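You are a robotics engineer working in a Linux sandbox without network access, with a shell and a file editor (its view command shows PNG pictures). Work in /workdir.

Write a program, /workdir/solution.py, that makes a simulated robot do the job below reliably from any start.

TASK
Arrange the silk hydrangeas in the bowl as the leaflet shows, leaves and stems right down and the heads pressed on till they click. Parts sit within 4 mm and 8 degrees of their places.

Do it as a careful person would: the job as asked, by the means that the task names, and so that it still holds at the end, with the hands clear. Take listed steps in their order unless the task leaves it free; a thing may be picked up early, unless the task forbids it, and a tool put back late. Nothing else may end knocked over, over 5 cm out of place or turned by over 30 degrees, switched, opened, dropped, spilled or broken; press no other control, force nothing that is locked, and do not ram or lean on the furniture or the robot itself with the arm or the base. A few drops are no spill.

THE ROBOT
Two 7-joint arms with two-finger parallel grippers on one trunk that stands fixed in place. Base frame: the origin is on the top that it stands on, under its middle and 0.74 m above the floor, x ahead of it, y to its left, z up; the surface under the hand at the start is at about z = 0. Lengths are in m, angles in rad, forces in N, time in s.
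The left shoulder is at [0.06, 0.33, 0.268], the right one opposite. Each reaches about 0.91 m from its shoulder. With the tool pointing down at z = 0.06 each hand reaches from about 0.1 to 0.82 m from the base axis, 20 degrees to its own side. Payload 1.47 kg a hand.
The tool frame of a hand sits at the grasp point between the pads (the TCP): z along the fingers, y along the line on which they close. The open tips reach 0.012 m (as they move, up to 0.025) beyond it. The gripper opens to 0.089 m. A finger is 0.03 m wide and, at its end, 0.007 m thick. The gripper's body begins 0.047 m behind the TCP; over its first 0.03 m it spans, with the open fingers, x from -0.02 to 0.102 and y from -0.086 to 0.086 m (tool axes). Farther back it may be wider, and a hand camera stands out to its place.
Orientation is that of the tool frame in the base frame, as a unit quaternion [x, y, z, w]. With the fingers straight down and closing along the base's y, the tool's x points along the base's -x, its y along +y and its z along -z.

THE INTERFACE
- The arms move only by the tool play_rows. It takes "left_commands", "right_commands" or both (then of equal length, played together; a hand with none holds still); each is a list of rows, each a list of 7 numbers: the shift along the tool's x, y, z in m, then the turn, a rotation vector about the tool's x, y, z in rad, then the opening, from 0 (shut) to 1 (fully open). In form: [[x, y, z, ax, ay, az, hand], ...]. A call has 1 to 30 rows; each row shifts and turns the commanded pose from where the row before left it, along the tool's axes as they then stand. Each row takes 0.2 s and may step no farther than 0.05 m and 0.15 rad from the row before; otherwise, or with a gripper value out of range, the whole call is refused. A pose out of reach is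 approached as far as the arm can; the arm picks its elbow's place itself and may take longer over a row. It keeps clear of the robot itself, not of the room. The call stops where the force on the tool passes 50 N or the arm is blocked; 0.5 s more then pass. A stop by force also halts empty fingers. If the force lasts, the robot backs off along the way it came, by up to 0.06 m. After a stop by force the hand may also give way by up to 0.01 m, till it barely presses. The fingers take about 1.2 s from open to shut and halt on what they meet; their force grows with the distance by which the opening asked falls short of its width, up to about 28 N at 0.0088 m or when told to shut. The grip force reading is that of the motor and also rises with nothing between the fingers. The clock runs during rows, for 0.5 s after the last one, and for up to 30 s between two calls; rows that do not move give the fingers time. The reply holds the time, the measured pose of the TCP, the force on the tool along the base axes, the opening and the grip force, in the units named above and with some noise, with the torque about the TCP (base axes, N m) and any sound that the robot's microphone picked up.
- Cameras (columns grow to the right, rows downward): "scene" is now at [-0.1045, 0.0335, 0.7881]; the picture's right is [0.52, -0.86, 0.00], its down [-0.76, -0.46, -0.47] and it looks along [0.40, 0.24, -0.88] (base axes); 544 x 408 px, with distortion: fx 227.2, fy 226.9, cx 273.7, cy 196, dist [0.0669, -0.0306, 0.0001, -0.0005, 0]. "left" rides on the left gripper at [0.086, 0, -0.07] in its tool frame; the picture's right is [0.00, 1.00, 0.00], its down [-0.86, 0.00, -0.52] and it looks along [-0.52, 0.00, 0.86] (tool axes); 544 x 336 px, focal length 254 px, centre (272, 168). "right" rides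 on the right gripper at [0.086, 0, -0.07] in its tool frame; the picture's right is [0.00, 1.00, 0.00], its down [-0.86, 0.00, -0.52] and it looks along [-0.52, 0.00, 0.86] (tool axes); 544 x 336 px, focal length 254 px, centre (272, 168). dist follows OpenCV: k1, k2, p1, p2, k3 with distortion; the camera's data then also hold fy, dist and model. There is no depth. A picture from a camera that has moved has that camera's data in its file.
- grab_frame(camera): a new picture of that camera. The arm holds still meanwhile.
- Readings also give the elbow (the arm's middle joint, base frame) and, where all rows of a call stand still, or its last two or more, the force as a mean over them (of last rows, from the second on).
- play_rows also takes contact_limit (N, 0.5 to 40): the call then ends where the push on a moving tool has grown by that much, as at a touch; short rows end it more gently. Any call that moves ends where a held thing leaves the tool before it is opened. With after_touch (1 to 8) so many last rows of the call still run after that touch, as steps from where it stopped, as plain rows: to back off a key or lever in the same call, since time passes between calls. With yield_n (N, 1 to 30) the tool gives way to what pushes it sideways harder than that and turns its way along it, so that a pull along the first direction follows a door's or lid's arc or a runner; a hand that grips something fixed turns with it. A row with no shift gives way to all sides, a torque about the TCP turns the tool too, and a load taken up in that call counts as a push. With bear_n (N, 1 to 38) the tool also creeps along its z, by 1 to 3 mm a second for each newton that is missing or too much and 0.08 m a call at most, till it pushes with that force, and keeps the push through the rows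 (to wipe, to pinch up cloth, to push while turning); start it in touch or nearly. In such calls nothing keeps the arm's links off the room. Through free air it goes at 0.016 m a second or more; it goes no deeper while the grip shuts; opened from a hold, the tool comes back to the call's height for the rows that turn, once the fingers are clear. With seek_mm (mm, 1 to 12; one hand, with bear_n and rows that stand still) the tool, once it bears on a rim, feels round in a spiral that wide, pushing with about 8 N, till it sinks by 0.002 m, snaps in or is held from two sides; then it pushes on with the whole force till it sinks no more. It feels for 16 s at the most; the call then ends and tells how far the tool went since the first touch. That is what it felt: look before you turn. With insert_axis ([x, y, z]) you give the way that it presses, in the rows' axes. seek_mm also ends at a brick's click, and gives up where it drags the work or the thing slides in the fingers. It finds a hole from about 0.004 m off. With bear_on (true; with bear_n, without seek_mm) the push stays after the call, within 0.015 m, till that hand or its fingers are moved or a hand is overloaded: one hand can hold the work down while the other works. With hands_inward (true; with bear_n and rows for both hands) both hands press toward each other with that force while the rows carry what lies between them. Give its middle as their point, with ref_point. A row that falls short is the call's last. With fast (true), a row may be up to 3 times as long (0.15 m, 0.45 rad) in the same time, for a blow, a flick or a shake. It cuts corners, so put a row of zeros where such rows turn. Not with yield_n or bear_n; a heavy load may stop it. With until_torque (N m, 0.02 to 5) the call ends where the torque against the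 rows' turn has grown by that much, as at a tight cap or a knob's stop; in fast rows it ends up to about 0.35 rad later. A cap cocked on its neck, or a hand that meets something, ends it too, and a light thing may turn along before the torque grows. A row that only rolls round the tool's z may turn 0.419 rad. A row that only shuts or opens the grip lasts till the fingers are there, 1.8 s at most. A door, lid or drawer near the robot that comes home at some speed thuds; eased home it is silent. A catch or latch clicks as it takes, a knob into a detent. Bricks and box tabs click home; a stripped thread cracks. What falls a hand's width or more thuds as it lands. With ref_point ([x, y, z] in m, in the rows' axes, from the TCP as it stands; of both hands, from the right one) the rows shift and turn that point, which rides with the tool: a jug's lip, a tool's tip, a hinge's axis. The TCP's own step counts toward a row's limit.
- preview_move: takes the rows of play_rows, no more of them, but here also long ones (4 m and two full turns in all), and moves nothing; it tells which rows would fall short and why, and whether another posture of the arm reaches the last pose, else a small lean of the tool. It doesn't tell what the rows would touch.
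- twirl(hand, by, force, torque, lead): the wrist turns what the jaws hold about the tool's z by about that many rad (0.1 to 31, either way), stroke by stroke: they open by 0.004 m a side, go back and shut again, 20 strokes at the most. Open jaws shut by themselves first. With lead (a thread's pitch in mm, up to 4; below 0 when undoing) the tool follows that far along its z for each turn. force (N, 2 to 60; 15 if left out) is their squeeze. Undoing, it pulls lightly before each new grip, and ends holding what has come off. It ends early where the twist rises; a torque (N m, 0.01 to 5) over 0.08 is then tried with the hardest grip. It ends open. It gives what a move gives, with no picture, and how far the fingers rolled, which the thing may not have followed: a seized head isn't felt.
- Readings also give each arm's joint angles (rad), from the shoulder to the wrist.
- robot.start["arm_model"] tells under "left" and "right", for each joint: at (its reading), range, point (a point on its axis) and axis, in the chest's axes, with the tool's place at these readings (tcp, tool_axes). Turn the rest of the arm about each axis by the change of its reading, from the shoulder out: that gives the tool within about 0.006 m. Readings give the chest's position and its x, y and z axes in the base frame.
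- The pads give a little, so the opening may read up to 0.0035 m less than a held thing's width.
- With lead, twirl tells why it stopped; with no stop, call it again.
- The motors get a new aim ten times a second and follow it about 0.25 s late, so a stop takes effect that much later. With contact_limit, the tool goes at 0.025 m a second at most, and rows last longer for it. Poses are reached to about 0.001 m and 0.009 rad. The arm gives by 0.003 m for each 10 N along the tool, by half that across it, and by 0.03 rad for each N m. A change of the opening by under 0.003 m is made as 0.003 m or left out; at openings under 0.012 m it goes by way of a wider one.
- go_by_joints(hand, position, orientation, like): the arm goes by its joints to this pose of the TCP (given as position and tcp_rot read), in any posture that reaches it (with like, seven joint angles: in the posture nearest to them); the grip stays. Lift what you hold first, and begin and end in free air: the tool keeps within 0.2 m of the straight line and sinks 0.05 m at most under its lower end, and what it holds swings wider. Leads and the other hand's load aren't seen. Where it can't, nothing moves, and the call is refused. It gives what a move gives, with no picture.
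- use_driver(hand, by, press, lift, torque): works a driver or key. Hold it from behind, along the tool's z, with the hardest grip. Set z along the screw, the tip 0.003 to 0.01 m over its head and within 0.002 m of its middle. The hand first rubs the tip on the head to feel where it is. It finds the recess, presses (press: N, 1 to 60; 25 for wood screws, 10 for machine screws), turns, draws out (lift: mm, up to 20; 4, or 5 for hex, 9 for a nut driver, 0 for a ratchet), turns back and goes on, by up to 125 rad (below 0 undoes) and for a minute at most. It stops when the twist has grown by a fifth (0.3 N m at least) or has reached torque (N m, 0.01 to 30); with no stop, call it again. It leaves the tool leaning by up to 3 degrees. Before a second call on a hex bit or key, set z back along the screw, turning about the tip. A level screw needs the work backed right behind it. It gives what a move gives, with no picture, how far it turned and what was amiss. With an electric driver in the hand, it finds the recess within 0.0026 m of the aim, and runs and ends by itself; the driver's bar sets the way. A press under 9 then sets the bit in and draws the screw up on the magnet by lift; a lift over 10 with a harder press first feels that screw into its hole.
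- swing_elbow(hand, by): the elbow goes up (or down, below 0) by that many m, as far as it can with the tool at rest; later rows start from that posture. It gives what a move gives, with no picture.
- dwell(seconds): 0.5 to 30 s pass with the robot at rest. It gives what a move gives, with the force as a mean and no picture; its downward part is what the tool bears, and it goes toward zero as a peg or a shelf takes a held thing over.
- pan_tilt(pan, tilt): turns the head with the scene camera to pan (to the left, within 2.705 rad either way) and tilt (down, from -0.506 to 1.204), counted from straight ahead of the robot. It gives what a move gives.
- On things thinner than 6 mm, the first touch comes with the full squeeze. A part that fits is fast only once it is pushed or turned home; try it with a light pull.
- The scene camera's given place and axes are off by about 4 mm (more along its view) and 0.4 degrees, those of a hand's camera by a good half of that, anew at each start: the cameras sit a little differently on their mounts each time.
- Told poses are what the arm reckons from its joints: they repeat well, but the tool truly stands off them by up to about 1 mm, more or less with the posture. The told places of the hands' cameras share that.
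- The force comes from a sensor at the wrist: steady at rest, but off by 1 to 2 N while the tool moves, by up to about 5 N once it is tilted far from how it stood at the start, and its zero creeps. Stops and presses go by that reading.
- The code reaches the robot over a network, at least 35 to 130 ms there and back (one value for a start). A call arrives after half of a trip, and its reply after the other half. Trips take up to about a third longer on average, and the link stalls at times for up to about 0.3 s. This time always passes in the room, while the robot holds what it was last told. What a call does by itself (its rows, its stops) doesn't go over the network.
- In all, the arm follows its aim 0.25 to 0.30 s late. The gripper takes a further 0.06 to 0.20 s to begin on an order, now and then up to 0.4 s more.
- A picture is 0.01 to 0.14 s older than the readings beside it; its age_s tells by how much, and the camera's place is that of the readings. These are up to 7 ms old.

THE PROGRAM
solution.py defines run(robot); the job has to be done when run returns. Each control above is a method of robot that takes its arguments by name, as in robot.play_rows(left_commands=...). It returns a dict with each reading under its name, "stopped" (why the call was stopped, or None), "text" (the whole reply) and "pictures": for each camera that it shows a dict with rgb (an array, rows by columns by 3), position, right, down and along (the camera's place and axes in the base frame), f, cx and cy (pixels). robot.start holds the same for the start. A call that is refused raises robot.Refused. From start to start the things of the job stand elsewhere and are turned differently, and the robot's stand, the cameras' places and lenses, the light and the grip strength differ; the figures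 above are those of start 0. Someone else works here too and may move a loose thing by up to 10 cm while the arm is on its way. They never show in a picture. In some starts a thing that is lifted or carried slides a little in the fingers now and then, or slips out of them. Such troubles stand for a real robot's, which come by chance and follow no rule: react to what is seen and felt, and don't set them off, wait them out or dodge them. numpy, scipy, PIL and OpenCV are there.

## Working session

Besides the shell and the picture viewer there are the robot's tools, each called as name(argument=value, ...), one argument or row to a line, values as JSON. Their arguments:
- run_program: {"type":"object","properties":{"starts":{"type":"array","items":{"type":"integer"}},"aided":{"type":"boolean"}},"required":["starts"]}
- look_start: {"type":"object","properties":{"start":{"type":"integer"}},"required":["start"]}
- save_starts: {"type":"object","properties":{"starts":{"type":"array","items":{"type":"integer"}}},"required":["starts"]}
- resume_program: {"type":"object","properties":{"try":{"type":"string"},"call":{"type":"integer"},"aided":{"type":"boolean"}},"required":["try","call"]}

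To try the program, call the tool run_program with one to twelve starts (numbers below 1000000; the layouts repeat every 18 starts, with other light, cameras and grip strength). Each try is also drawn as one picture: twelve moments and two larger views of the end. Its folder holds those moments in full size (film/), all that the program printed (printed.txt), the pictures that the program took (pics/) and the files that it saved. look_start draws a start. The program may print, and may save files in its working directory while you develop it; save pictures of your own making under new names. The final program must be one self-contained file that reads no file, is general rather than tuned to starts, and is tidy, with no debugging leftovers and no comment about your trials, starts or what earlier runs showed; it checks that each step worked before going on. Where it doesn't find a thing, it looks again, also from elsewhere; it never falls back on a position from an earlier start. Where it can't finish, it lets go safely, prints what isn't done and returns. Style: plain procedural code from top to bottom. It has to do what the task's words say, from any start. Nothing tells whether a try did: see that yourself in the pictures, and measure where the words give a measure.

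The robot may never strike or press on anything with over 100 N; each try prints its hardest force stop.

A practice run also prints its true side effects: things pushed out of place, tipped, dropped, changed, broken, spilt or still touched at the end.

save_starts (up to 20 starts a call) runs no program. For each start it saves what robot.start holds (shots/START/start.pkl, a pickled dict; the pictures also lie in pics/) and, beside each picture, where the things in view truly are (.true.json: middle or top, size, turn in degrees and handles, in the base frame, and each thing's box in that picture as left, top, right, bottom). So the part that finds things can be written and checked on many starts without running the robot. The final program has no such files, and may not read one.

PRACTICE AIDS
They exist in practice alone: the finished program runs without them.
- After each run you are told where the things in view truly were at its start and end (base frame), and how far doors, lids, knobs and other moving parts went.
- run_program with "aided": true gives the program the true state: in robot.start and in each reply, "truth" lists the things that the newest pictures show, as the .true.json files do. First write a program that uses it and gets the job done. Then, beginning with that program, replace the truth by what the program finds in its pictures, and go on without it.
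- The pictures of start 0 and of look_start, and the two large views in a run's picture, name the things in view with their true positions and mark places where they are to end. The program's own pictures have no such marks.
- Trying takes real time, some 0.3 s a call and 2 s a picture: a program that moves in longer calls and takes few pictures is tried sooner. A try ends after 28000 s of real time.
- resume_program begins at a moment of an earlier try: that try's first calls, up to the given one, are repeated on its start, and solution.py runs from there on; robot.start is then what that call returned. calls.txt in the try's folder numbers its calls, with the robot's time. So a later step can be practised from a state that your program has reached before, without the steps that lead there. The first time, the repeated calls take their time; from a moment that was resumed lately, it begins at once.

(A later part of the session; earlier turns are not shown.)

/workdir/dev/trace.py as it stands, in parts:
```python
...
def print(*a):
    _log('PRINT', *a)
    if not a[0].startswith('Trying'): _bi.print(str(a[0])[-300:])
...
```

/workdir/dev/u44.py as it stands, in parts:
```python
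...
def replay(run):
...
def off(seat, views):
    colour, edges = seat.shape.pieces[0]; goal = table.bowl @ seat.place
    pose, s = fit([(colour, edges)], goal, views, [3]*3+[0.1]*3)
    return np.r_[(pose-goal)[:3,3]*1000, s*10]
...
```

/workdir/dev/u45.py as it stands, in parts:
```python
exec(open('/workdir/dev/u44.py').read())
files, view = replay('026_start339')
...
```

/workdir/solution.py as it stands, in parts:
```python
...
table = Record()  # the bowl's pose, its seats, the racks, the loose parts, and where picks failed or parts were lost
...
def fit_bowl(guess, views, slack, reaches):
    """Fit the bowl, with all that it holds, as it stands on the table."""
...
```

View /workdir/dev/v.png

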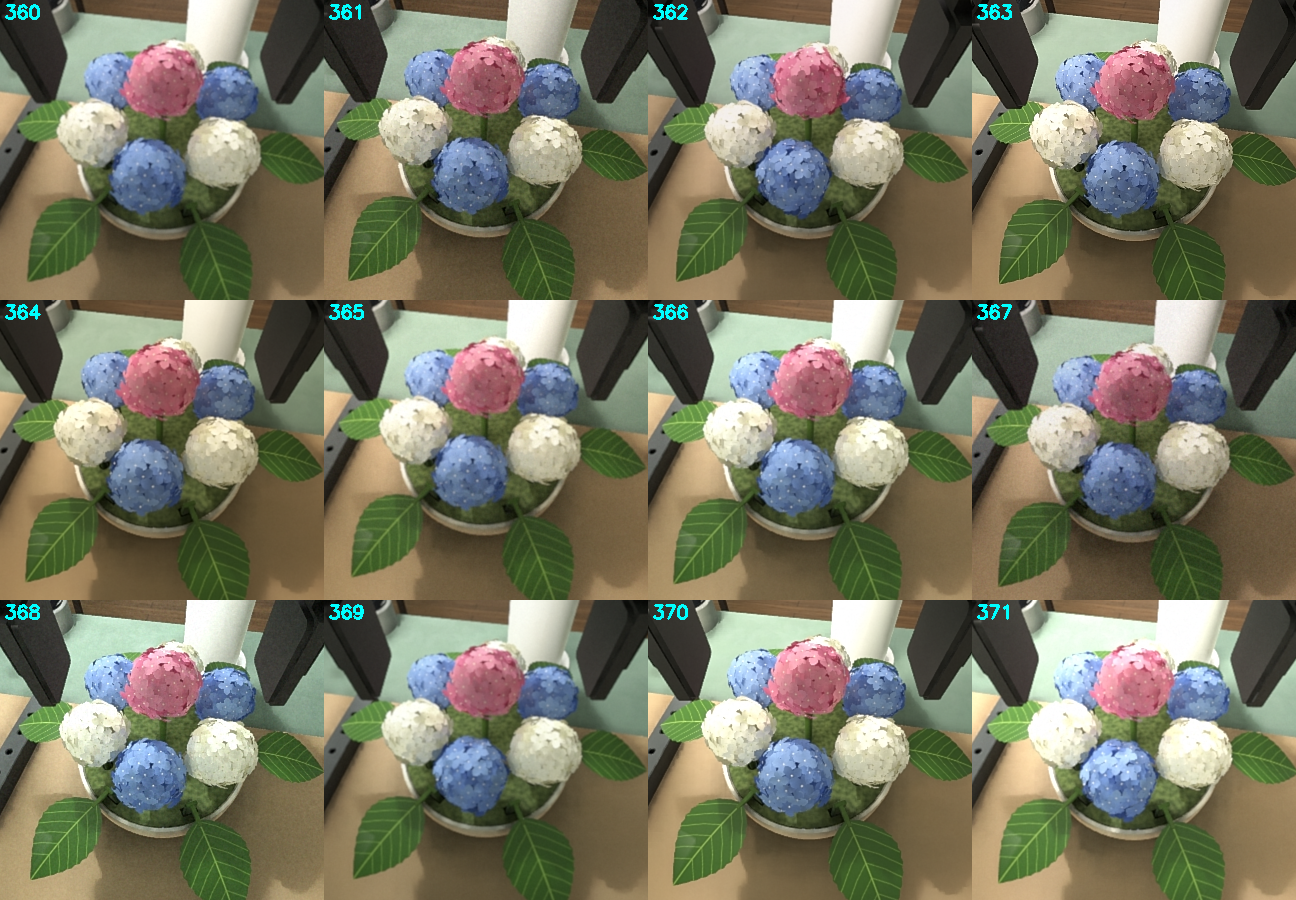

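View /workdir/runs/032_start362/film.png

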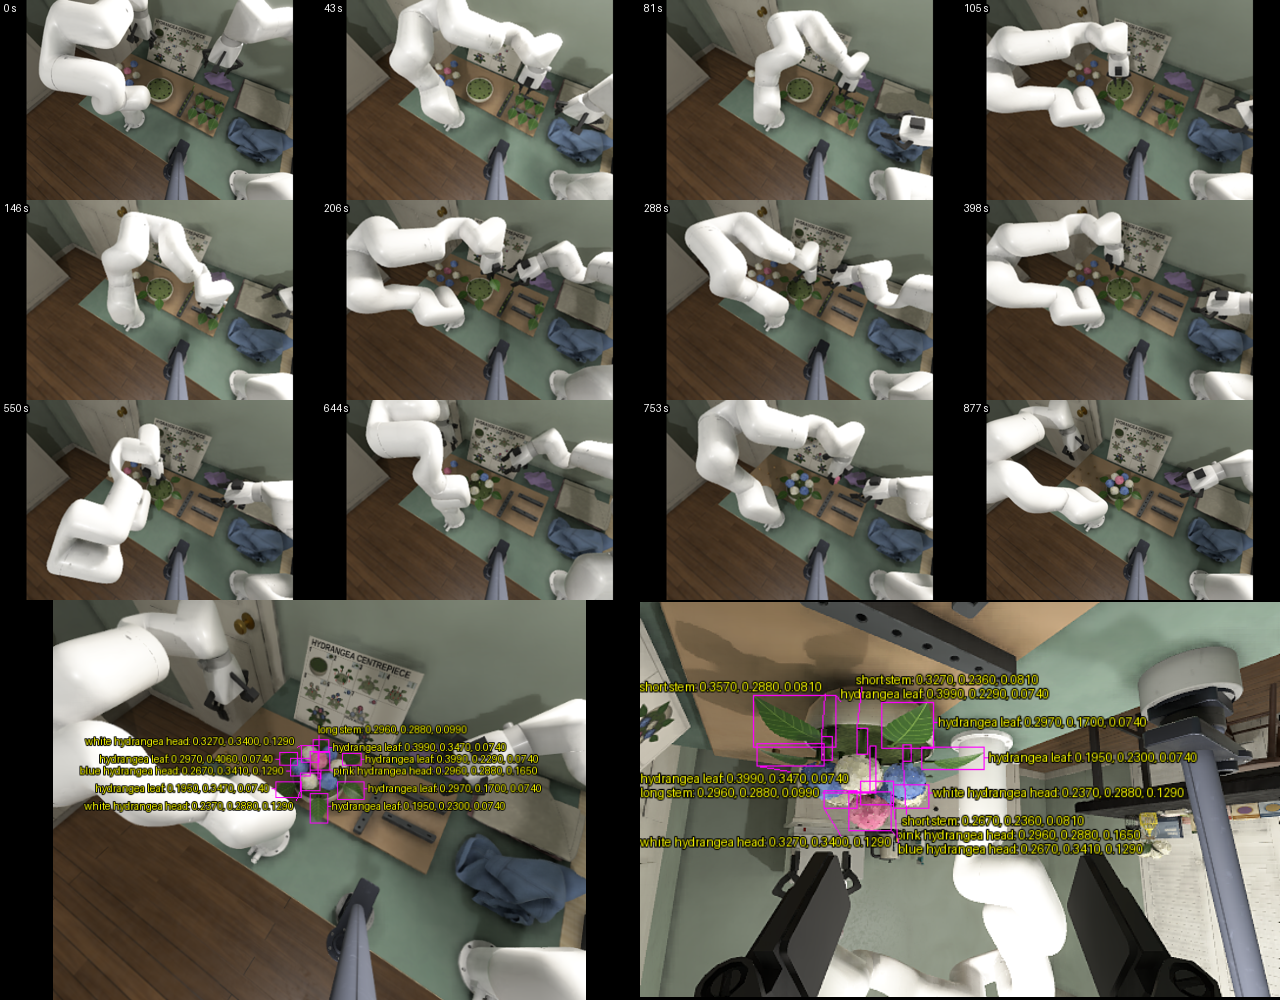

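run_program(
  starts=[372,373,374,375,376,377,378,384,386,388,391,395],
)

```text
start 372: the program ran to its end; ended at 754 s after 536 calls; force stops 0; side effects: none; picture: runs/033_start372/film.png
truly, at the start (base frame, m): hydrangea leaf middle [0.501, -0.005, 0.015], turned -46.0 degrees; hydrangea leaf middle [0.373, -0.032, 0.038], turned 180.0 degrees; hydrangea leaf middle [0.373, -0.096, 0.038], turned 180.0 degrees; hydrangea leaf middle [0.261, 0.032, 0.038], turned 180.0 degrees; hydrangea leaf middle [0.261, -0.032, 0.038], turned 180.0 degrees; hydrangea leaf middle [0.261, -0.096, 0.038], turned 180.0 degrees; long stem middle [0.402, 0.098, 0.07], turned -90.0 degrees; short stem middle [0.312, 0.098, 0.052], turned -90.0 degrees; short stem middle [0.342, 0.098, 0.052], turned -90.0 degrees; short stem middle [0.372, 0.098, 0.052], turned -90.0 degrees; pink hydrangea head middle [0.322, 0.583, 0.049], turned -90.0 degrees; blue hydrangea head middle [0.402, 0.583, 0.049], turned -90.0 degrees; white hydrangea head middle [0.322, 0.663, 0.049], turned -90.0 degrees; blue hydrangea head middle [0.242, 0.503, 0.049], turned -90.0 degrees; white hydrangea head middle [0.322, 0.503, 0.049], turned -90.0 degrees; blue hydrangea head middle [0.242, 0.583, 0.049], turned -90.0 degrees
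truly, at the end (base frame, m): hydrangea leaf middle [0.398, 0.228, 0.074], turned -30.0 degrees; hydrangea leaf middle [0.195, 0.229, 0.074], turned -150.0 degrees; hydrangea leaf middle [0.399, 0.345, 0.074], turned 30.0 degrees; hydrangea leaf middle [0.298, 0.405, 0.074], turned 90.0 degrees; hydrangea leaf middle [0.196, 0.347, 0.074], turned 150.0 degrees; hydrangea leaf middle [0.296, 0.17, 0.074], turned -90.0 degrees; long stem middle [0.296, 0.287, 0.099], turned -91.0 degrees; short stem middle [0.326, 0.236, 0.081], turned -119.0 degrees; short stem middle [0.266, 0.236, 0.081], turned -119.0 degrees; short stem middle [0.237, 0.288, 0.081], turned -49.0 degrees; short stem middle [0.357, 0.287, 0.081], turned -150.0 degrees; pink hydrangea head middle [0.296, 0.288, 0.165], turned -90.0 degrees; white hydrangea head middle [0.327, 0.34, 0.129], turned -91.0 degrees; blue hydrangea head middle [0.267, 0.34, 0.129], turned -57.0 degrees; white hydrangea head middle [0.237, 0.288, 0.129], turned -90.0 degrees; blue hydrangea head middle [0.266, 0.236, 0.129], turned -120.0 degrees
Trying again: the short stem shifted in the fingers.
Trying again: the short stem shifted in the fingers.
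The arrangement is complete.

start 373: the program ran to its end; ended at 675 s after 500 calls; force stops 0; side effects: none; picture: runs/033_start373/film.png
truly, at the start (base frame, m): hydrangea leaf middle [0.373, 0.032, 0.038], turned 180.0 degrees; hydrangea leaf middle [0.373, -0.032, 0.038], turned 180.0 degrees; hydrangea leaf middle [0.373, -0.096, 0.038], turned 180.0 degrees; hydrangea leaf middle [0.261, 0.032, 0.038], turned 180.0 degrees; hydrangea leaf middle [0.261, -0.032, 0.038], turned 180.0 degrees; hydrangea leaf middle [0.251, -0.115, 0.023], turned -7.0 degrees; long stem middle [0.402, 0.098, 0.07], turned -90.0 degrees; short stem middle [0.222, 0.098, 0.052], turned -90.0 degrees; short stem middle [0.252, 0.098, 0.052], turned -90.0 degrees; short stem middle [0.282, 0.098, 0.052], turned -90.0 degrees; short stem middle [0.312, 0.098, 0.052], turned -90.0 degrees; short stem middle [0.342, 0.098, 0.052], turned -90.0 degrees; short stem middle [0.372, 0.098, 0.052], turned -90.0 degrees; pink hydrangea head middle [0.322, 0.583, 0.049], turned -90.0 degrees; white hydrangea head middle [0.242, 0.663, 0.049], turned -90.0 degrees; blue hydrangea head middle [0.402, 0.583, 0.049], turned -90.0 degrees
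truly, at the end (base frame, m): hydrangea leaf middle [0.399, 0.347, 0.074], turned 30.0 degrees; hydrangea leaf middle [0.297, 0.406, 0.074], turned 90.0 degrees; hydrangea leaf middle [0.297, 0.17, 0.074], turned -90.0 degrees; hydrangea leaf middle [0.195, 0.347, 0.074], turned 150.0 degrees; hydrangea leaf middle [0.195, 0.229, 0.074], turned -150.0 degrees; hydrangea leaf middle [0.399, 0.23, 0.074], turned -30.0 degrees; long stem middle [0.297, 0.288, 0.099], turned -89.0 degrees; short stem middle [0.357, 0.288, 0.081], turned -28.0 degrees; short stem middle [0.327, 0.236, 0.081], turned -59.0 degrees; short stem middle [0.267, 0.236, 0.081], turned -61.0 degrees; short stem middle [0.237, 0.288, 0.081], turned -150.0 degrees; pink hydrangea head middle [0.297, 0.288, 0.165], turned -83.0 degrees; white hydrangea head middle [0.327, 0.34, 0.129], turned -90.0 degrees; blue hydrangea head middle [0.267, 0.34, 0.129], turned -54.0 degrees; white hydrangea head middle [0.237, 0.288, 0.129], turned -90.0 degrees; blue hydrangea head middle [0.267, 0.236, 0.129], turned -120.0 degrees
The arrangement is complete.

start 374: the program ran to its end; ended at 714 s after 526 calls; force stops 0; side effects: none; picture: runs/033_start374/film.png
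truly, at the start (base frame, m): hydrangea leaf middle [0.373, 0.032, 0.038], turned 180.0 degrees; hydrangea leaf middle [0.373, -0.032, 0.038], turned 180.0 degrees; hydrangea leaf middle [0.373, -0.096, 0.038], turned 180.0 degrees; hydrangea leaf middle [0.261, 0.032, 0.038], turned 180.0 degrees; hydrangea leaf middle [0.261, -0.032, 0.038], turned 180.0 degrees; hydrangea leaf middle [0.261, -0.096, 0.038], turned 180.0 degrees; long stem middle [0.402, 0.098, 0.07], turned -90.0 degrees; short stem middle [0.222, 0.098, 0.052], turned -90.0 degrees; short stem middle [0.252, 0.098, 0.052], turned -90.0 degrees; short stem middle [0.282, 0.098, 0.052], turned -90.0 degrees; short stem middle [0.312, 0.098, 0.052], turned -90.0 degrees; short stem middle [0.342, 0.098, 0.052], turned -90.0 degrees; short stem middle [0.372, 0.098, 0.052], turned -90.0 degrees; pink hydrangea head middle [0.322, 0.583, 0.049], turned -90.0 degrees; blue hydrangea head middle [0.402, 0.583, 0.049], turned -90.0 degrees; white hydrangea head middle [0.322, 0.663, 0.049], turned -90.0 degrees
truly, at the end (base frame, m): hydrangea leaf middle [0.399, 0.229, 0.074], turned -30.0 degrees; hydrangea leaf middle [0.297, 0.406, 0.074], turned 90.0 degrees; hydrangea leaf middle [0.297, 0.17, 0.074], turned -90.0 degrees; hydrangea leaf middle [0.195, 0.23, 0.074], turned -150.0 degrees; hydrangea leaf middle [0.196, 0.347, 0.074], turned 150.0 degrees; hydrangea leaf middle [0.399, 0.346, 0.074], turned 30.0 degrees; long stem middle [0.297, 0.288, 0.099], turned -90.0 degrees; short stem middle [0.237, 0.288, 0.081], turned -150.0 degrees; short stem middle [0.327, 0.236, 0.081], turned -58.0 degrees; short stem middle [0.267, 0.236, 0.081], turned -61.0 degrees; short stem middle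 [0.357, 0.288, 0.081], turned -150.0 degrees; pink hydrangea head middle [0.297, 0.288, 0.165], turned -90.0 degrees; white hydrangea head middle [0.237, 0.288, 0.129], turned -90.0 degrees; blue hydrangea head middle [0.267, 0.34, 0.129], turned -60.0 degrees; white hydrangea head middle [0.327, 0.34, 0.129], turned -90.0 degrees; blue hydrangea head middle [0.267, 0.236, 0.129], turned -120.0 degrees
Trying again: the short stem shifted in the fingers.
Trying again: the short stem shifted in the fingers.
Trying again: the short stem shifted in the fingers.
The arrangement is complete.

start 375: the program ran to its end; ended at 702 s after 502 calls; force stops 0; side effects: none; picture: runs/033_start375/film.png
truly, at the start (base frame, m): hydrangea leaf middle [0.488, 0.037, 0.016], turned 146.0 degrees; hydrangea leaf middle [0.373, -0.032, 0.038], turned -180.0 degrees; hydrangea leaf middle [0.373, -0.096, 0.038], turned -180.0 degrees; hydrangea leaf middle [0.261, 0.032, 0.038], turned -180.0 degrees; hydrangea leaf middle [0.261, -0.032, 0.038], turned -180.0 degrees; hydrangea leaf middle [0.261, -0.096, 0.038], turned -180.0 degrees; long stem middle [0.402, 0.098, 0.07], turned -90.0 degrees; short stem middle [0.222, 0.098, 0.052], turned -90.0 degrees; short stem middle [0.252, 0.098, 0.052], turned -90.0 degrees; short stem middle [0.282, 0.098, 0.052], turned -90.0 degrees; short stem middle [0.312, 0.098, 0.052], turned -90.0 degrees; short stem middle [0.342, 0.098, 0.052], turned -90.0 degrees; short stem middle [0.372, 0.098, 0.052], turned -90.0 degrees; pink hydrangea head middle [0.322, 0.583, 0.049], turned -90.0 degrees; blue hydrangea head middle [0.402, 0.583, 0.049], turned -90.0 degrees; white hydrangea head middle [0.322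, 0.663, 0.049], turned -90.0 degrees
truly, at the end (base frame, m): hydrangea leaf middle [0.399, 0.229, 0.074], turned -30.0 degrees; hydrangea leaf middle [0.297, 0.406, 0.074], turned 90.0 degrees; hydrangea leaf middle [0.297, 0.17, 0.074], turned -90.0 degrees; hydrangea leaf middle [0.195, 0.347, 0.074], turned 150.0 degrees; hydrangea leaf middle [0.195, 0.229, 0.074], turned -150.0 degrees; hydrangea leaf middle [0.399, 0.347, 0.074], turned 30.0 degrees; long stem middle [0.297, 0.288, 0.099], turned -90.0 degrees; short stem middle [0.357, 0.288, 0.081], turned -150.0 degrees; short stem middle [0.327, 0.236, 0.081], turned -58.0 degrees; short stem middle [0.267, 0.236, 0.081], turned -62.0 degrees; short stem middle [0.237, 0.288, 0.081], turned -151.0 degrees; pink hydrangea head middle [0.297, 0.288, 0.165], turned -91.0 degrees; white hydrangea head middle [0.327, 0.34, 0.129], turned -90.0 degrees; blue hydrangea head middle [0.267, 0.34, 0.129], turned -59.0 degrees; white hydrangea head middle [0.237, 0.288, 0.129], turned -90.0 degrees; blue hydrangea head middle [0.267, 0.236, 0.129], turned -120.0 degrees
Trying again: the short stem shifted in the fingers.
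The arrangement is complete.

start 376: the program ran to its end; ended at 680 s after 500 calls; force stops 0; side effects: none; picture: runs/033_start376/film.png
truly, at the start (base frame, m): hydrangea leaf middle [0.373, 0.032, 0.038], turned -180.0 degrees; hydrangea leaf middle [0.373, -0.032, 0.038], turned -180.0 degrees; hydrangea leaf middle [0.373, -0.096, 0.038], turned -180.0 degrees; hydrangea leaf middle [0.261, 0.032, 0.038], turned -180.0 degrees; hydrangea leaf middle [0.261, -0.032, 0.038], turned -180.0 degrees; hydrangea leaf middle [0.261, -0.096, 0.038], turned -180.0 degrees; long stem middle [0.402, 0.098, 0.07], turned -90.0 degrees; short stem middle [0.312, 0.098, 0.052], turned -90.0 degrees; short stem middle [0.342, 0.098, 0.052], turned -90.0 degrees; short stem middle [0.372, 0.098, 0.052], turned -90.0 degrees; pink hydrangea head middle [0.322, 0.583, 0.049], turned -90.0 degrees; white hydrangea head middle [0.242, 0.663, 0.049], turned -90.0 degrees; blue hydrangea head middle [0.402, 0.583, 0.049], turned -90.0 degrees; white hydrangea head middle [0.322, 0.663, 0.049], turned -90.0 degrees; blue hydrangea head middle [0.242, 0.503, 0.049], turned -90.0 degrees; white hydrangea head middle [0.322, 0.503, 0.049], turned -90.0 degrees
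truly, at the end (base frame, m): hydrangea leaf middle [0.399, 0.23, 0.074], turned -30.0 degrees; hydrangea leaf middle [0.297, 0.406, 0.074], turned 90.0 degrees; hydrangea leaf middle [0.399, 0.347, 0.074], turned 30.0 degrees; hydrangea leaf middle [0.195, 0.229, 0.074], turned -150.0 degrees; hydrangea leaf middle [0.195, 0.347, 0.074], turned 150.0 degrees; hydrangea leaf middle [0.297, 0.171, 0.074], turned -90.0 degrees; long stem middle [0.297, 0.288, 0.099], turned -90.0 degrees; short stem middle [0.357, 0.288, 0.081], turned -30.0 degrees; short stem middle [0.327, 0.237, 0.081], turned -60.0 degrees; short stem middle [0.267, 0.236, 0.081], turned -61.0 degrees; short stem middle [0.237, 0.289, 0.081], turned -45.0 degrees; pink hydrangea head middle [0.297, 0.288, 0.165], turned -90.0 degrees; white hydrangea head middle [0.327, 0.341, 0.129], turned -90.0 degrees; blue hydrangea head middle [0.357, 0.288, 0.129], turned -180.0 degrees; white hydrangea head middle [0.237, 0.289, 0.129], turned -90.0 degrees; blue hydrangea head middle [0.267, 0.236, 0.129], turned -120.0 degrees
Trying again: the short stem shifted in the fingers.
The arrangement is complete.

start 377: the program ran to its end; ended at 730 s after 508 calls; force stops 0; side effects: none; picture: runs/033_start377/film.png
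truly, at the start (base frame, m): hydrangea leaf middle [0.373, 0.032, 0.038], turned -180.0 degrees; hydrangea leaf middle [0.485, -0.022, 0.023], turned -90.0 degrees; hydrangea leaf middle [0.373, -0.096, 0.038], turned -180.0 degrees; hydrangea leaf middle [0.261, 0.032, 0.038], turned -180.0 degrees; hydrangea leaf middle [0.261, -0.032, 0.038], turned -180.0 degrees; hydrangea leaf middle [0.261, -0.096, 0.038], turned -180.0 degrees; long stem middle [0.402, 0.098, 0.07], turned -90.0 degrees; short stem middle [0.252, 0.098, 0.052], turned -90.0 degrees; short stem middle [0.282, 0.098, 0.052], turned -90.0 degrees; short stem middle [0.312, 0.098, 0.052], turned -90.0 degrees; short stem middle [0.342, 0.098, 0.052], turned -90.0 degrees; short stem middle [0.372, 0.098, 0.052], turned -90.0 degrees; pink hydrangea head middle [0.322, 0.583, 0.049], turned -90.0 degrees; white hydrangea head middle [0.242, 0.663, 0.049], turned -90.0 degrees; blue hydrangea head middle [0.402, 0.583, 0.049], turned -90.0 degrees; white hydrangea head middle [0.322, 0.663, 0.049], turned -90.0 degrees
truly, at the end (base frame, m): hydrangea leaf middle [0.195, 0.23, 0.074], turned -150.0 degrees; hydrangea leaf middle [0.398, 0.228, 0.074], turned -30.0 degrees; hydrangea leaf middle [0.399, 0.346, 0.074], turned 30.0 degrees; hydrangea leaf middle [0.298, 0.405, 0.074], turned 90.0 degrees; hydrangea leaf middle [0.195, 0.347, 0.074], turned 150.0 degrees; hydrangea leaf middle [0.296, 0.17, 0.074], turned -90.0 degrees; long stem middle [0.297, 0.288, 0.099], turned -91.0 degrees; short stem middle [0.326, 0.235, 0.081], turned -117.0 degrees; short stem middle [0.267, 0.236, 0.081], turned -61.0 degrees; short stem middle [0.356, 0.288, 0.081], turned -151.0 degrees; short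 stem middle [0.236, 0.289, 0.081], turned -30.0 degrees; pink hydrangea head middle [0.297, 0.288, 0.165], turned -90.0 degrees; white hydrangea head middle [0.327, 0.34, 0.129], turned -91.0 degrees; blue hydrangea head middle [0.267, 0.34, 0.129], turned -61.0 degrees; white hydrangea head middle [0.236, 0.289, 0.129], turned -90.0 degrees; blue hydrangea head middle [0.266, 0.236, 0.129], turned -122.0 degrees
The arrangement is complete.

start 378: the program ran to its end; ended at 689 s after 516 calls; force stops 0; side effects: none; picture: runs/033_start378/film.png
truly, at the start (base frame, m): hydrangea leaf middle [0.407, 0.05, 0.027], turned -1.0 degrees; hydrangea leaf middle [0.373, -0.032, 0.038], turned 180.0 degrees; hydrangea leaf middle [0.373, -0.096, 0.038], turned 180.0 degrees; hydrangea leaf middle [0.261, 0.032, 0.038], turned 180.0 degrees; hydrangea leaf middle [0.261, -0.032, 0.038], turned 180.0 degrees; hydrangea leaf middle [0.244, -0.133, 0.019], turned 30.0 degrees; long stem middle [0.402, 0.098, 0.07], turned -90.0 degrees; short stem middle [0.372, 0.098, 0.052], turned -90.0 degrees; pink hydrangea head middle [0.322, 0.583, 0.049], turned -90.0 degrees; blue hydrangea head middle [0.402, 0.583, 0.049], turned -90.0 degrees; white hydrangea head middle [0.322, 0.663, 0.049], turned -90.0 degrees; white hydrangea head middle [0.322, 0.503, 0.049], turned -90.0 degrees; purple face cloth middle [0.606, -0.021, 0.027], its own corners [[0.63, 0.092, 0.003], [0.665, -0.027, 0.005], [0.569, -0.134, 0.003], [0.666, 0.001, 0.039]], 22% lying open; leaflet middle [0.63, 0.348, 0.133], turned -90.0 degrees; flower bowl middle [0.297, 0.288, 0.046], turned -90.0 degrees; flower work board middle [0.357, 0.288, 0.019], turned -90.0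 degrees
truly, at the end (base frame, m): hydrangea leaf middle [0.398, 0.347, 0.074], turned 30.0 degrees; hydrangea leaf middle [0.195, 0.229, 0.074], turned -150.0 degrees; hydrangea leaf middle [0.297, 0.17, 0.074], turned -90.0 degrees; hydrangea leaf middle [0.296, 0.405, 0.074], turned 90.0 degrees; hydrangea leaf middle [0.195, 0.347, 0.074], turned 150.0 degrees; hydrangea leaf middle [0.399, 0.23, 0.074], turned -30.0 degrees; long stem middle [0.296, 0.288, 0.099], turned -90.0 degrees; short stem middle [0.356, 0.288, 0.081], turned -30.0 degrees; short stem middle [0.326, 0.236, 0.081], turned -117.0 degrees; short stem middle [0.267, 0.236, 0.081], turned -61.0 degrees; short stem middle [0.237, 0.287, 0.081], turned -31.0 degrees; pink hydrangea head middle [0.295, 0.289, 0.165], turned -96.0 degrees; white hydrangea head middle [0.326, 0.34, 0.129], turned -90.0 degrees; blue hydrangea head middle [0.267, 0.34, 0.129], turned -60.0 degrees; white hydrangea head middle [0.237, 0.288, 0.129], turned -90.0 degrees; blue hydrangea head middle [0.267, 0.236, 0.129], turned -121.0 degrees
The arrangement is complete.

start 384: the program ran to its end; ended at 753 s after 520 calls; force stops 0; side effects: none; picture: runs/033_start384/film.png
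truly, at the start (base frame, m): hydrangea leaf middle [0.482, 0.067, 0.016], turned 3.0 degrees; hydrangea leaf middle [0.482, -0.058, 0.023], turned -97.0 degrees; hydrangea leaf middle [0.373, -0.096, 0.038], turned 180.0 degrees; hydrangea leaf middle [0.261, 0.032, 0.038], turned 180.0 degrees; hydrangea leaf middle [0.261, -0.032, 0.038], turned 180.0 degrees; hydrangea leaf middle [0.261, -0.096, 0.038], turned 180.0 degrees; long stem middle [0.402, 0.098, 0.07], turned -90.0 degrees; short stem middle [0.312, 0.098, 0.052], turned -90.0 degrees; short stem middle [0.342, 0.098, 0.052], turned -90.0 degrees; short stem middle [0.372, 0.098, 0.052], turned -90.0 degrees; pink hydrangea head middle [0.322, 0.583, 0.049], turned -90.0 degrees; white hydrangea head middle [0.242, 0.663, 0.049], turned -90.0 degrees; blue hydrangea head middle [0.402, 0.583, 0.049], turned -90.0 degrees; white hydrangea head middle [0.322, 0.663, 0.049], turned -90.0 degrees; blue hydrangea head middle [0.242, 0.503, 0.049], turned -90.0 degrees; white hydrangea head middle [0.322, 0.503, 0.049], turned -90.0 degrees
truly, at the end (base frame, m): hydrangea leaf middle [0.399, 0.229, 0.074], turned -30.0 degrees; hydrangea leaf middle [0.399, 0.347, 0.074], turned 30.0 degrees; hydrangea leaf middle [0.297, 0.17, 0.074], turned -90.0 degrees; hydrangea leaf middle [0.195, 0.229, 0.074], turned -150.0 degrees; hydrangea leaf middle [0.195, 0.346, 0.074], turned 150.0 degrees; hydrangea leaf middle [0.297, 0.405, 0.074], turned 90.0 degrees; long stem middle [0.297, 0.288, 0.099], turned -90.0 degrees; short stem middle [0.327, 0.236, 0.081], turned -90.0 degrees; short stem middle [0.357, 0.288, 0.081], turned -151.0 degrees; short stem middle [0.267, 0.236, 0.081], turned -104.0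 degrees; short stem middle [0.237, 0.288, 0.081], turned -3.0 degrees; pink hydrangea head middle [0.297, 0.287, 0.165], turned -90.0 degrees; white hydrangea head middle [0.327, 0.34, 0.129], turned -90.0 degrees; blue hydrangea head middle [0.267, 0.34, 0.129], turned -60.0 degrees; white hydrangea head middle [0.237, 0.288, 0.129], turned -90.0 degrees; blue hydrangea head middle [0.267, 0.236, 0.129], turned -120.0 degrees
Trying again: the long stem shifted in the fingers.
Trying again: the short stem shifted in the fingers.
The arrangement is complete.

start 386: the program ran to its end; ended at 767 s after 551 calls; force stops 0; side effects: none; picture: runs/033_start386/film.png
truly, at the start (base frame, m): hydrangea leaf middle [0.48, 0.016, 0.016], turned -160.0 degrees; hydrangea leaf middle [0.373, -0.032, 0.038], turned 180.0 degrees; hydrangea leaf middle [0.373, -0.096, 0.038], turned 180.0 degrees; hydrangea leaf middle [0.261, 0.032, 0.038], turned 180.0 degrees; hydrangea leaf middle [0.261, -0.032, 0.038], turned 180.0 degrees; hydrangea leaf middle [0.218, -0.123, 0.009], turned 140.0 degrees; long stem middle [0.402, 0.098, 0.07], turned -90.0 degrees; short stem middle [0.372, 0.098, 0.052], turned -90.0 degrees; pink hydrangea head middle [0.322, 0.583, 0.049], turned -90.0 degrees; blue hydrangea head middle [0.402, 0.583, 0.049], turned -90.0 degrees; white hydrangea head middle [0.322, 0.663, 0.049], turned -90.0 degrees; white hydrangea head middle [0.322, 0.503, 0.049], turned -90.0 degrees; purple face cloth middle [0.606, -0.021, 0.027], its own corners [[0.63, 0.092, 0.003], [0.665, -0.027, 0.005], [0.569, -0.134, 0.003], [0.666, 0.001, 0.039]], 22% lying open; flower work board middle [0.357, 0.288, 0.019], turned -90.0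 degrees; leaflet middle [0.63, 0.348, 0.133], turned -90.0 degrees; flower bowl middle [0.297, 0.288, 0.046], turned -90.0 degrees
truly, at the end (base frame, m): hydrangea leaf middle [0.195, 0.347, 0.074], turned 150.0 degrees; hydrangea leaf middle [0.297, 0.17, 0.074], turned -90.0 degrees; hydrangea leaf middle [0.399, 0.347, 0.074], turned 30.0 degrees; hydrangea leaf middle [0.298, 0.406, 0.074], turned 90.0 degrees; hydrangea leaf middle [0.195, 0.229, 0.074], turned -150.0 degrees; hydrangea leaf middle [0.398, 0.229, 0.074], turned -30.0 degrees; long stem middle [0.297, 0.288, 0.099], turned -90.0 degrees; short stem middle [0.327, 0.236, 0.081], turned -60.0 degrees; short stem middle [0.266, 0.237, 0.081], turned -62.0 degrees; short stem middle [0.237, 0.288, 0.081], turned -116.0 degrees; short stem middle [0.357, 0.288, 0.081], turned -30.0 degrees; pink hydrangea head middle [0.297, 0.289, 0.165], turned -78.0 degrees; white hydrangea head middle [0.237, 0.288, 0.129], turned -91.0 degrees; blue hydrangea head middle [0.357, 0.288, 0.129], turned 180.0 degrees; white hydrangea head middle [0.327, 0.34, 0.129], turned -90.0 degrees; blue hydrangea head middle [0.265, 0.238, 0.129], turned -133.0 degrees
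Trying again: the leaf slipped out of the right hand.
The arrangement is complete.

start 388: the program ran to its end; ended at 725 s after 513 calls; force stops 0; side effects: none; picture: runs/033_start388/film.png
truly, at the start (base frame, m): hydrangea leaf middle [0.373, 0.032, 0.038], turned 180.0 degrees; hydrangea leaf middle [0.373, -0.032, 0.038], turned 180.0 degrees; hydrangea leaf middle [0.477, -0.044, 0.023], turned 65.0 degrees; hydrangea leaf middle [0.261, 0.032, 0.038], turned 180.0 degrees; hydrangea leaf middle [0.261, -0.032, 0.038], turned 180.0 degrees; hydrangea leaf middle [0.261, -0.096, 0.038], turned 180.0 degrees; long stem middle [0.402, 0.098, 0.07], turned -90.0 degrees; short stem middle [0.222, 0.098, 0.052], turned -90.0 degrees; short stem middle [0.252, 0.098, 0.052], turned -90.0 degrees; short stem middle [0.282, 0.098, 0.052], turned -90.0 degrees; short stem middle [0.312, 0.098, 0.052], turned -90.0 degrees; short stem middle [0.342, 0.098, 0.052], turned -90.0 degrees; short stem middle [0.372, 0.098, 0.052], turned -90.0 degrees; pink hydrangea head middle [0.322, 0.583, 0.049], turned -90.0 degrees; white hydrangea head middle [0.242, 0.663, 0.049], turned -90.0 degrees; blue hydrangea head middle [0.402, 0.583, 0.049], turned -90.0 degrees
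truly, at the end (base frame, m): hydrangea leaf middle [0.399, 0.346, 0.074], turned 30.0 degrees; hydrangea leaf middle [0.195, 0.347, 0.074], turned 150.0 degrees; hydrangea leaf middle [0.399, 0.229, 0.074], turned -30.0 degrees; hydrangea leaf middle [0.195, 0.23, 0.074], turned -150.0 degrees; hydrangea leaf middle [0.297, 0.405, 0.074], turned 90.0 degrees; hydrangea leaf middle [0.297, 0.17, 0.074], turned -90.0 degrees; long stem middle [0.297, 0.288, 0.099], turned -91.0 degrees; short stem middle [0.357, 0.287, 0.081], turned -157.0 degrees; short stem middle [0.237, 0.288, 0.081], turned -150.0 degrees; short stem middle [0.327, 0.235, 0.081], turned -119.0 degrees; short stem middle [0.267, 0.236, 0.081], turned -84.0 degrees; pink hydrangea head middle [0.297, 0.288, 0.165], turned -90.0 degrees; white hydrangea head middle [0.328, 0.339, 0.129], turned -90.0 degrees; blue hydrangea head middle [0.267, 0.34, 0.129], turned -60.0 degrees; white hydrangea head middle [0.237, 0.288, 0.129], turned -90.0 degrees; blue hydrangea head middle [0.267, 0.236, 0.129], turned -121.0 degrees
Trying again: the leaf shifted in the fingers.
Trying again: the leaf shifted in the fingers.
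The arrangement is complete.

start 391: the program ran to its end; ended at 702 s after 504 calls; force stops 0; side effects: none; picture: runs/033_start391/film.png
truly, at the start (base frame, m): hydrangea leaf middle [0.373, 0.032, 0.038], turned 180.0 degrees; hydrangea leaf middle [0.373, -0.032, 0.038], turned 180.0 degrees; hydrangea leaf middle [0.373, -0.096, 0.038], turned 180.0 degrees; hydrangea leaf middle [0.261, 0.032, 0.038], turned 180.0 degrees; hydrangea leaf middle [0.261, -0.032, 0.038], turned 180.0 degrees; hydrangea leaf middle [0.251, -0.115, 0.023], turned -7.0 degrees; long stem middle [0.402, 0.098, 0.07], turned -90.0 degrees; short stem middle [0.222, 0.098, 0.052], turned -90.0 degrees; short stem middle [0.252, 0.098, 0.052], turned -90.0 degrees; short stem middle [0.282, 0.098, 0.052], turned -90.0 degrees; short stem middle [0.312, 0.098, 0.052], turned -90.0 degrees; short stem middle [0.342, 0.098, 0.052], turned -90.0 degrees; short stem middle [0.372, 0.098, 0.052], turned -90.0 degrees; pink hydrangea head middle [0.322, 0.583, 0.049], turned -90.0 degrees; blue hydrangea head middle [0.402, 0.583, 0.049], turned -90.0 degrees; white hydrangea head middle [0.322, 0.663, 0.049], turned -90.0 degrees
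truly, at the end (base frame, m): hydrangea leaf middle [0.195, 0.229, 0.074], turned -150.0 degrees; hydrangea leaf middle [0.298, 0.405, 0.074], turned 90.0 degrees; hydrangea leaf middle [0.399, 0.346, 0.074], turned 30.0 degrees; hydrangea leaf middle [0.195, 0.347, 0.074], turned 150.0 degrees; hydrangea leaf middle [0.297, 0.17, 0.074], turned -90.0 degrees; hydrangea leaf middle [0.399, 0.229, 0.074], turned -30.0 degrees; long stem middle [0.297, 0.288, 0.099], turned -90.0 degrees; short stem middle [0.327, 0.236, 0.081], turned -59.0 degrees; short stem middle [0.267, 0.236, 0.081], turned -62.0 degrees; short stem middle [0.357, 0.288, 0.081], turned -150.0 degrees; short stem middle [0.237, 0.288, 0.081], turned -45.0 degrees; pink hydrangea head middle [0.297, 0.288, 0.165], turned -90.0 degrees; white hydrangea head middle [0.327, 0.34, 0.129], turned -90.0 degrees; blue hydrangea head middle [0.267, 0.34, 0.129], turned -60.0 degrees; white hydrangea head middle [0.237, 0.288, 0.129], turned -90.0 degrees; blue hydrangea head middle [0.267, 0.236, 0.129], turned -120.0 degrees
Trying again: the short stem shifted in the fingers.
The arrangement is complete.

start 395: the program ran to its end; ended at 715 s after 517 calls; force stops 0; side effects: none; picture: runs/033_start395/film.png
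truly, at the start (base frame, m): hydrangea leaf middle [0.373, 0.032, 0.038], turned -180.0 degrees; hydrangea leaf middle [0.485, -0.023, 0.023], turned -90.0 degrees; hydrangea leaf middle [0.373, -0.096, 0.038], turned 180.0 degrees; hydrangea leaf middle [0.261, 0.032, 0.038], turned 180.0 degrees; hydrangea leaf middle [0.261, -0.032, 0.038], turned 180.0 degrees; hydrangea leaf middle [0.261, -0.096, 0.038], turned 180.0 degrees; long stem middle [0.402, 0.098, 0.07], turned -90.0 degrees; short stem middle [0.222, 0.098, 0.052], turned -90.0 degrees; short stem middle [0.252, 0.098, 0.052], turned -90.0 degrees; short stem middle [0.282, 0.098, 0.052], turned -90.0 degrees; short stem middle [0.312, 0.098, 0.052], turned -90.0 degrees; short stem middle [0.342, 0.098, 0.052], turned -90.0 degrees; short stem middle [0.372, 0.098, 0.052], turned -90.0 degrees; pink hydrangea head middle [0.322, 0.583, 0.049], turned -90.0 degrees; blue hydrangea head middle [0.402, 0.583, 0.049], turned -90.0 degrees; white hydrangea head middle [0.322, 0.663, 0.049], turned -90.0 degrees
truly, at the end (base frame, m): hydrangea leaf middle [0.399, 0.347, 0.074], turned 30.0 degrees; hydrangea leaf middle [0.399, 0.23, 0.074], turned -30.0 degrees; hydrangea leaf middle [0.298, 0.17, 0.074], turned -90.0 degrees; hydrangea leaf middle [0.195, 0.347, 0.074], turned 150.0 degrees; hydrangea leaf middle [0.196, 0.229, 0.074], turned -150.0 degrees; hydrangea leaf middle [0.297, 0.406, 0.074], turned 90.0 degrees; long stem middle [0.298, 0.288, 0.099], turned -90.0 degrees; short stem middle [0.327, 0.236, 0.081], turned -1.0 degrees; short stem middle [0.267, 0.236, 0.081], turned -68.0 degrees; short stem middle [0.237, 0.288, 0.081], turned -45.0 degrees; short stem middle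 [0.357, 0.288, 0.081], turned -68.0 degrees; pink hydrangea head middle [0.298, 0.288, 0.165], turned -90.0 degrees; white hydrangea head middle [0.325, 0.338, 0.129], turned -90.0 degrees; blue hydrangea head middle [0.267, 0.34, 0.129], turned -60.0 degrees; white hydrangea head middle [0.237, 0.288, 0.129], turned -91.0 degrees; blue hydrangea head middle [0.267, 0.236, 0.129], turned -117.0 degrees
Trying again: the short stem shifted in the fingers.
The arrangement is complete.
```

```bash
cd /workdir; md5sum solution.py; cat dev/u44.py | head -40; ls runs/033_start395/pics | tail -6; cat $(ls runs/033_start395/pics/*.json | tail -1) | head -c 700
```

```text
f88318f1e6d7a461ac302c24f31dec11  solution.py
# replay of an untraced run: calibrate on its first pictures, then measure every seat in its last ones
exec(open('/workdir/dev/base.py').read())
import json
def replay(run):
    connect(Record(start=pickle.load(open('/workdir/shots/0/start.pkl','rb'))))
    files=sorted((f for f in glob.glob(f'/workdir/runs/{run}/pics/*.png') if '/000_' not in f),key=lambda f:int(f.split('/')[-1].split('_')[0]))
    def view(f, opening=FULL_OPENING):
        j=json.load(open(f[:-3]+'json')); hand=f.split('_')[-1][:-4]
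        R=np.array([j['right'],j['down'],j['along']]).T@MOUNT[:3,:3].T
        t=frame(np.array(j['position'])-R@MOUNT[:3,3],R)
        return Record(rgb=cv2.imread(f)[...,::-1].copy(),f=j['f'],centre=np.array([j['cx'],j['cy']]),hands=[(t,hand_boxes(opening)[:8])],lens=rig.lens[hand],tool=t,hand=hand)
    left=[view(f) for f in files[1:4]]; right=[view(f) for f in files[4:6]]
    bowl,m=find_foam(right+left); balance_colours(right[0],bowl); balance_colours(left[0],bowl)
    table.bowl,s=calibrate(right+left,turn_to_holes(right+left,bowl))
    table.seats=sum(leaflet_stages(),[])
    for seat in table.seats: seat.filled=True
    return files, view
def off(seat, views):
    colour, edges = seat.shape.pieces[0]; goal = table.bowl @ seat.place
    pose, s = fit([(colour, edges)], goal, views, [3]*3+[0.1]*3)
    return np.r_[(pose-goal)[:3,3]*1000, s*10]
if __name__=='__main__' and sys.argv[0].endswith('u44.py'):
  for run in sys.argv[1:]:
    files,view=replay(run); seat=table.seats[-1]
    after=[view(f,0.066) for f in files[-5:-3]]; last=[view(f) for f in files[-3:]]
    print(run[9:], table.bowl[:3,3]*1000, 'after', off(seat,after), 'own', off(seat,after[1:])[:2], 'round', off(seat,last), [off(seat,[v])[:2] for v in last])
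562_left.json
562_left.png
564_left.json
564_left.png
566_left.json
566_left.png
{"position": [0.2608, 0.4264, 0.3013], "right": [0.9661, 0.2581, 0.0043], "down": [0.2165, -0.819, 0.5315], "along": [0.1407, -0.5125, -0.847], "f": 253.9, "cx": 272.0, "cy": 168.0, "age_s": 0.031}
```

```bash
cd /workdir; cat > dev/u60.py <<'EOF'
exec(open('/workdir/dev/u44.py').read())
ims=[]
for run in sys.argv[1:]:
    files,view=replay(run); last=[view(f) for f in files[-3:]]
    table.bowl=fit_bowl(table.bowl,last,5,(6,3,2))[0]
    o=[off(s,last) for s in table.seats if s.shape.kind=='head']
    print(run[9:],'xy',np.array([np.hypot(*x[:2]) for x in o]),'z',np.array([x[2] for x in o]),'min support %.2f'%(min(x[3] for x in o)/10))
    i=cv2.imread(files[-1])[::-1,::-1][20:320,110:434].copy(); cv2.putText(i,run[9:],(4,18),0,0.6,(255,255,0),2); ims.append(i)
ims=ims[-12:]
cv2.imwrite('/workdir/dev/v.png',np.vstack([np.hstack(ims[k:k+4]) for k in (0,4,8)]))
EOF
python3 dev/u60.py $(cd runs; ls -d 032_* 033_*); cat runs/03[23]_start*/printed.txt | sort | uniq -c; grep -l shifted runs/03[23]_start*/printed.txt | wc -l; cmp solution.py runs/033_start395/solution.py && echo same
```

```text
360 xy [0.6 1.2 0.4 0.1 0.1 0.4 0.3] z [1.4 0.8 0.6 0.8 1.7 0.7 0.7] min support 0.52
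361 xy [1.2 0.7 0.8 0.6 0.8 0.3 0.5] z [1.  0.3 0.7 0.5 1.4 0.3 0.4] min support 0.51
362 xy [1.7 1.2 0.5 0.6 0.6 0.1 0.7] z [1.1 0.3 1.  0.4 0.9 0.4 0.6] min support 0.51
363 xy [0.8 1.7 0.7 1.  0.2 0.6 0.9] z [0.8 0.3 0.9 1.2 0.9 1.3 1. ] min support 0.53
364 xy [1.  1.3 1.1 0.5 0.7 0.7 0.4] z [0.8 0.4 0.7 0.5 0.7 0.8 0.1] min support 0.54
365 xy [0.3 1.  0.9 0.2 0.4 0.5 0.3] z [1.3 0.5 0.6 0.5 1.1 1.  0.3] min support 0.54
366 xy [1.1 0.9 0.4 0.5 0.6 0.2 0.7] z [1.4 0.4 1.5 0.8 0.9 0.8 0.4] min support 0.52
367 xy [1.1 1.2 1.1 0.7 0.2 0.6 1. ] z [0.5 0.5 0.8 0.9 1.1 0.9 0.6] min support 0.56
368 xy [0.8 1.1 0.6 0.6 0.7 0.3 0.3] z [0.5 0.8 1.3 0.7 1.2 0.7 0.7] min support 0.53
369 xy [0.3 0.9 1.2 1.  0.5 0.1 0.1] z [ 0.2  0.1  0.4 -0.3  0.7  0.3 -0.1] min support 0.51
370 xy [1.1 1.  1.2 0.9 0.4 0.5 0.5] z [0.9 0.5 1.3 0.7 1.1 0.9 0.6] min support 0.53
371 xy [1.1 1.  0.7 0.3 0.7 0.2 0.4] z [0.9 0.7 1.2 0.4 0.8 1.  0.4] min support 0.41
372 xy [1.3 1.1 0.7 0.1 0.2 0.5 0.7] z [0.8 0.1 0.5 0.1 1.2 0.8 0.5] min support 0.53
373 xy [1.8 0.8 0.6 0.8 0.6 0.5 0.5] z [1.1 0.5 0.8 0.2 1.2 0.7 0.1] min support 0.52
374 xy [0.4 0.9 0.9 0.7 0.8 0.4 0.4] z [0.9 0.8 0.8 0.8 1.5 1.  0.8] min support 0.49
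375 xy [1.3 1.2 0.9 0.2 1.  0.2 0.4] z [1.5 0.3 0.8 0.6 1.5 0.6 0.6] min support 0.52
376 xy [0.4 1.2 0.9 0.6 0.2 0.5 0.2] z [1.3 0.9 1.1 0.7 1.9 0.7 0.4] min support 0.51
377 xy [1.3 1.2 0.7 0.3 0.6 0.2 0.1] z [0.8 0.1 0.4 0.2 1.  0.9 0.3] min support 0.55
378 xy [1.5 1.3 0.9 0.8 1.  0.7 1.6] z [1.4 0.5 0.7 0.3 1.  0.8 0.9] min support 0.52
384 xy [1.3 1.4 0.6 0.5 0.5 0.6 0.6] z [1.7 0.2 1.4 0.3 0.8 1.1 0.8] min support 0.52
386 xy [1.4 0.6 1.  0.3 1.  2.7 0.9] z [ 0.9  0.6  0.6 -0.   0.8  0.9  0.2] min support 0.53
388 xy [1.  0.5 0.6 0.3 0.5 0.4 0.5] z [0.7 0.4 0.4 0.3 0.6 0.9 0.7] min support 0.52
391 xy [1.6 0.8 0.5 0.6 0.4 0.5 0.1] z [0.7 0.5 0.6 0.6 1.  0.5 0.5] min support 0.54
395 xy [0.7 2.9 1.4 0.3 0.6 0.5 0.9] z [1.3 0.3 0.7 0.2 0.4 0.3 0.3] min support 0.53
     24 The arrangement is complete.
      5 Trying again: the leaf shifted in the fingers.
      1 Trying again: the leaf slipped out of the left hand.
      1 Trying again: the leaf slipped out of the right hand.
      2 Trying again: the long stem shifted in the fingers.
      1 Trying again: the pink head slipped out of the left hand.
     14 Trying again: the short stem shifted in the fingers.
14
same
```

View /workdir/dev/v.png

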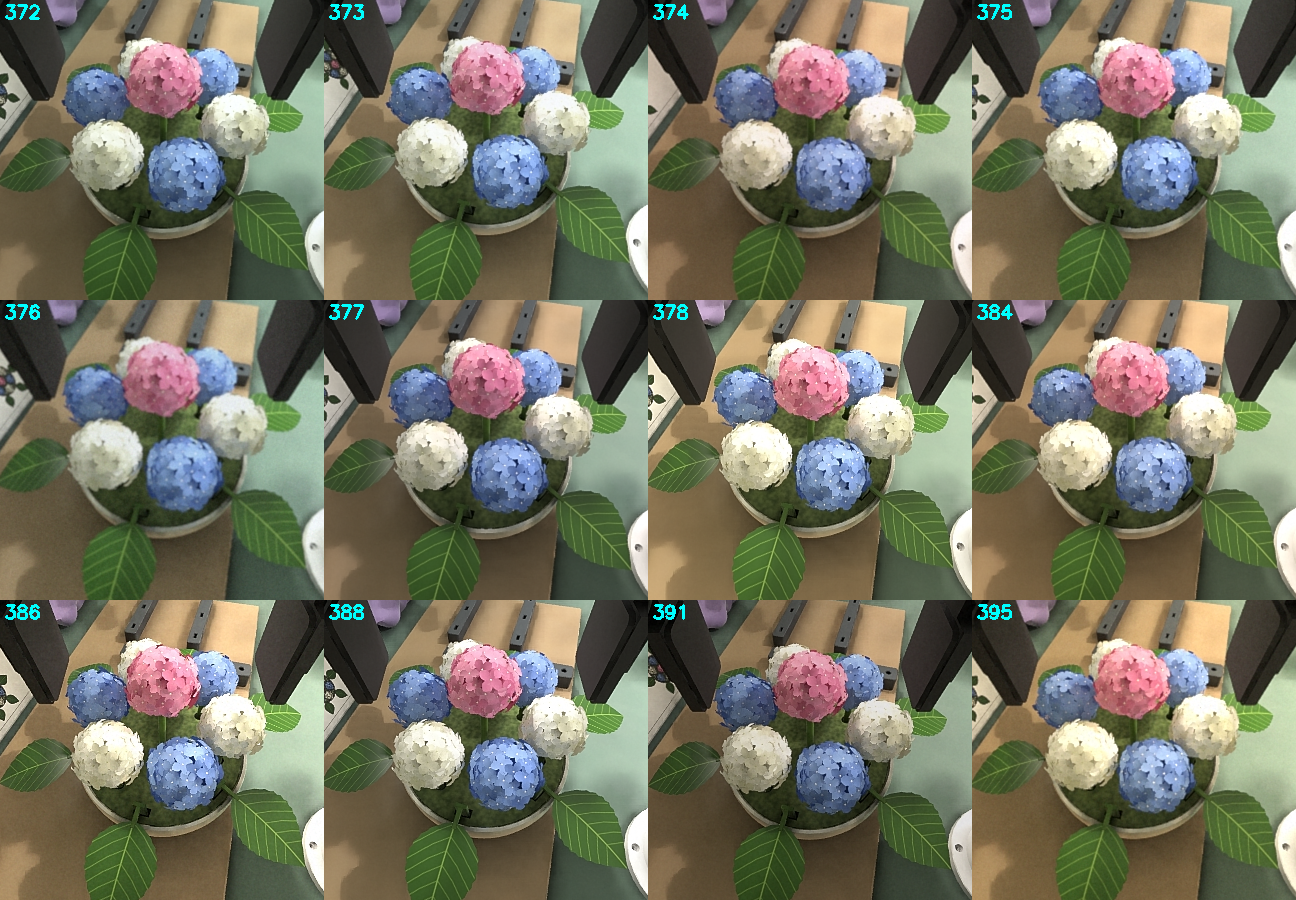

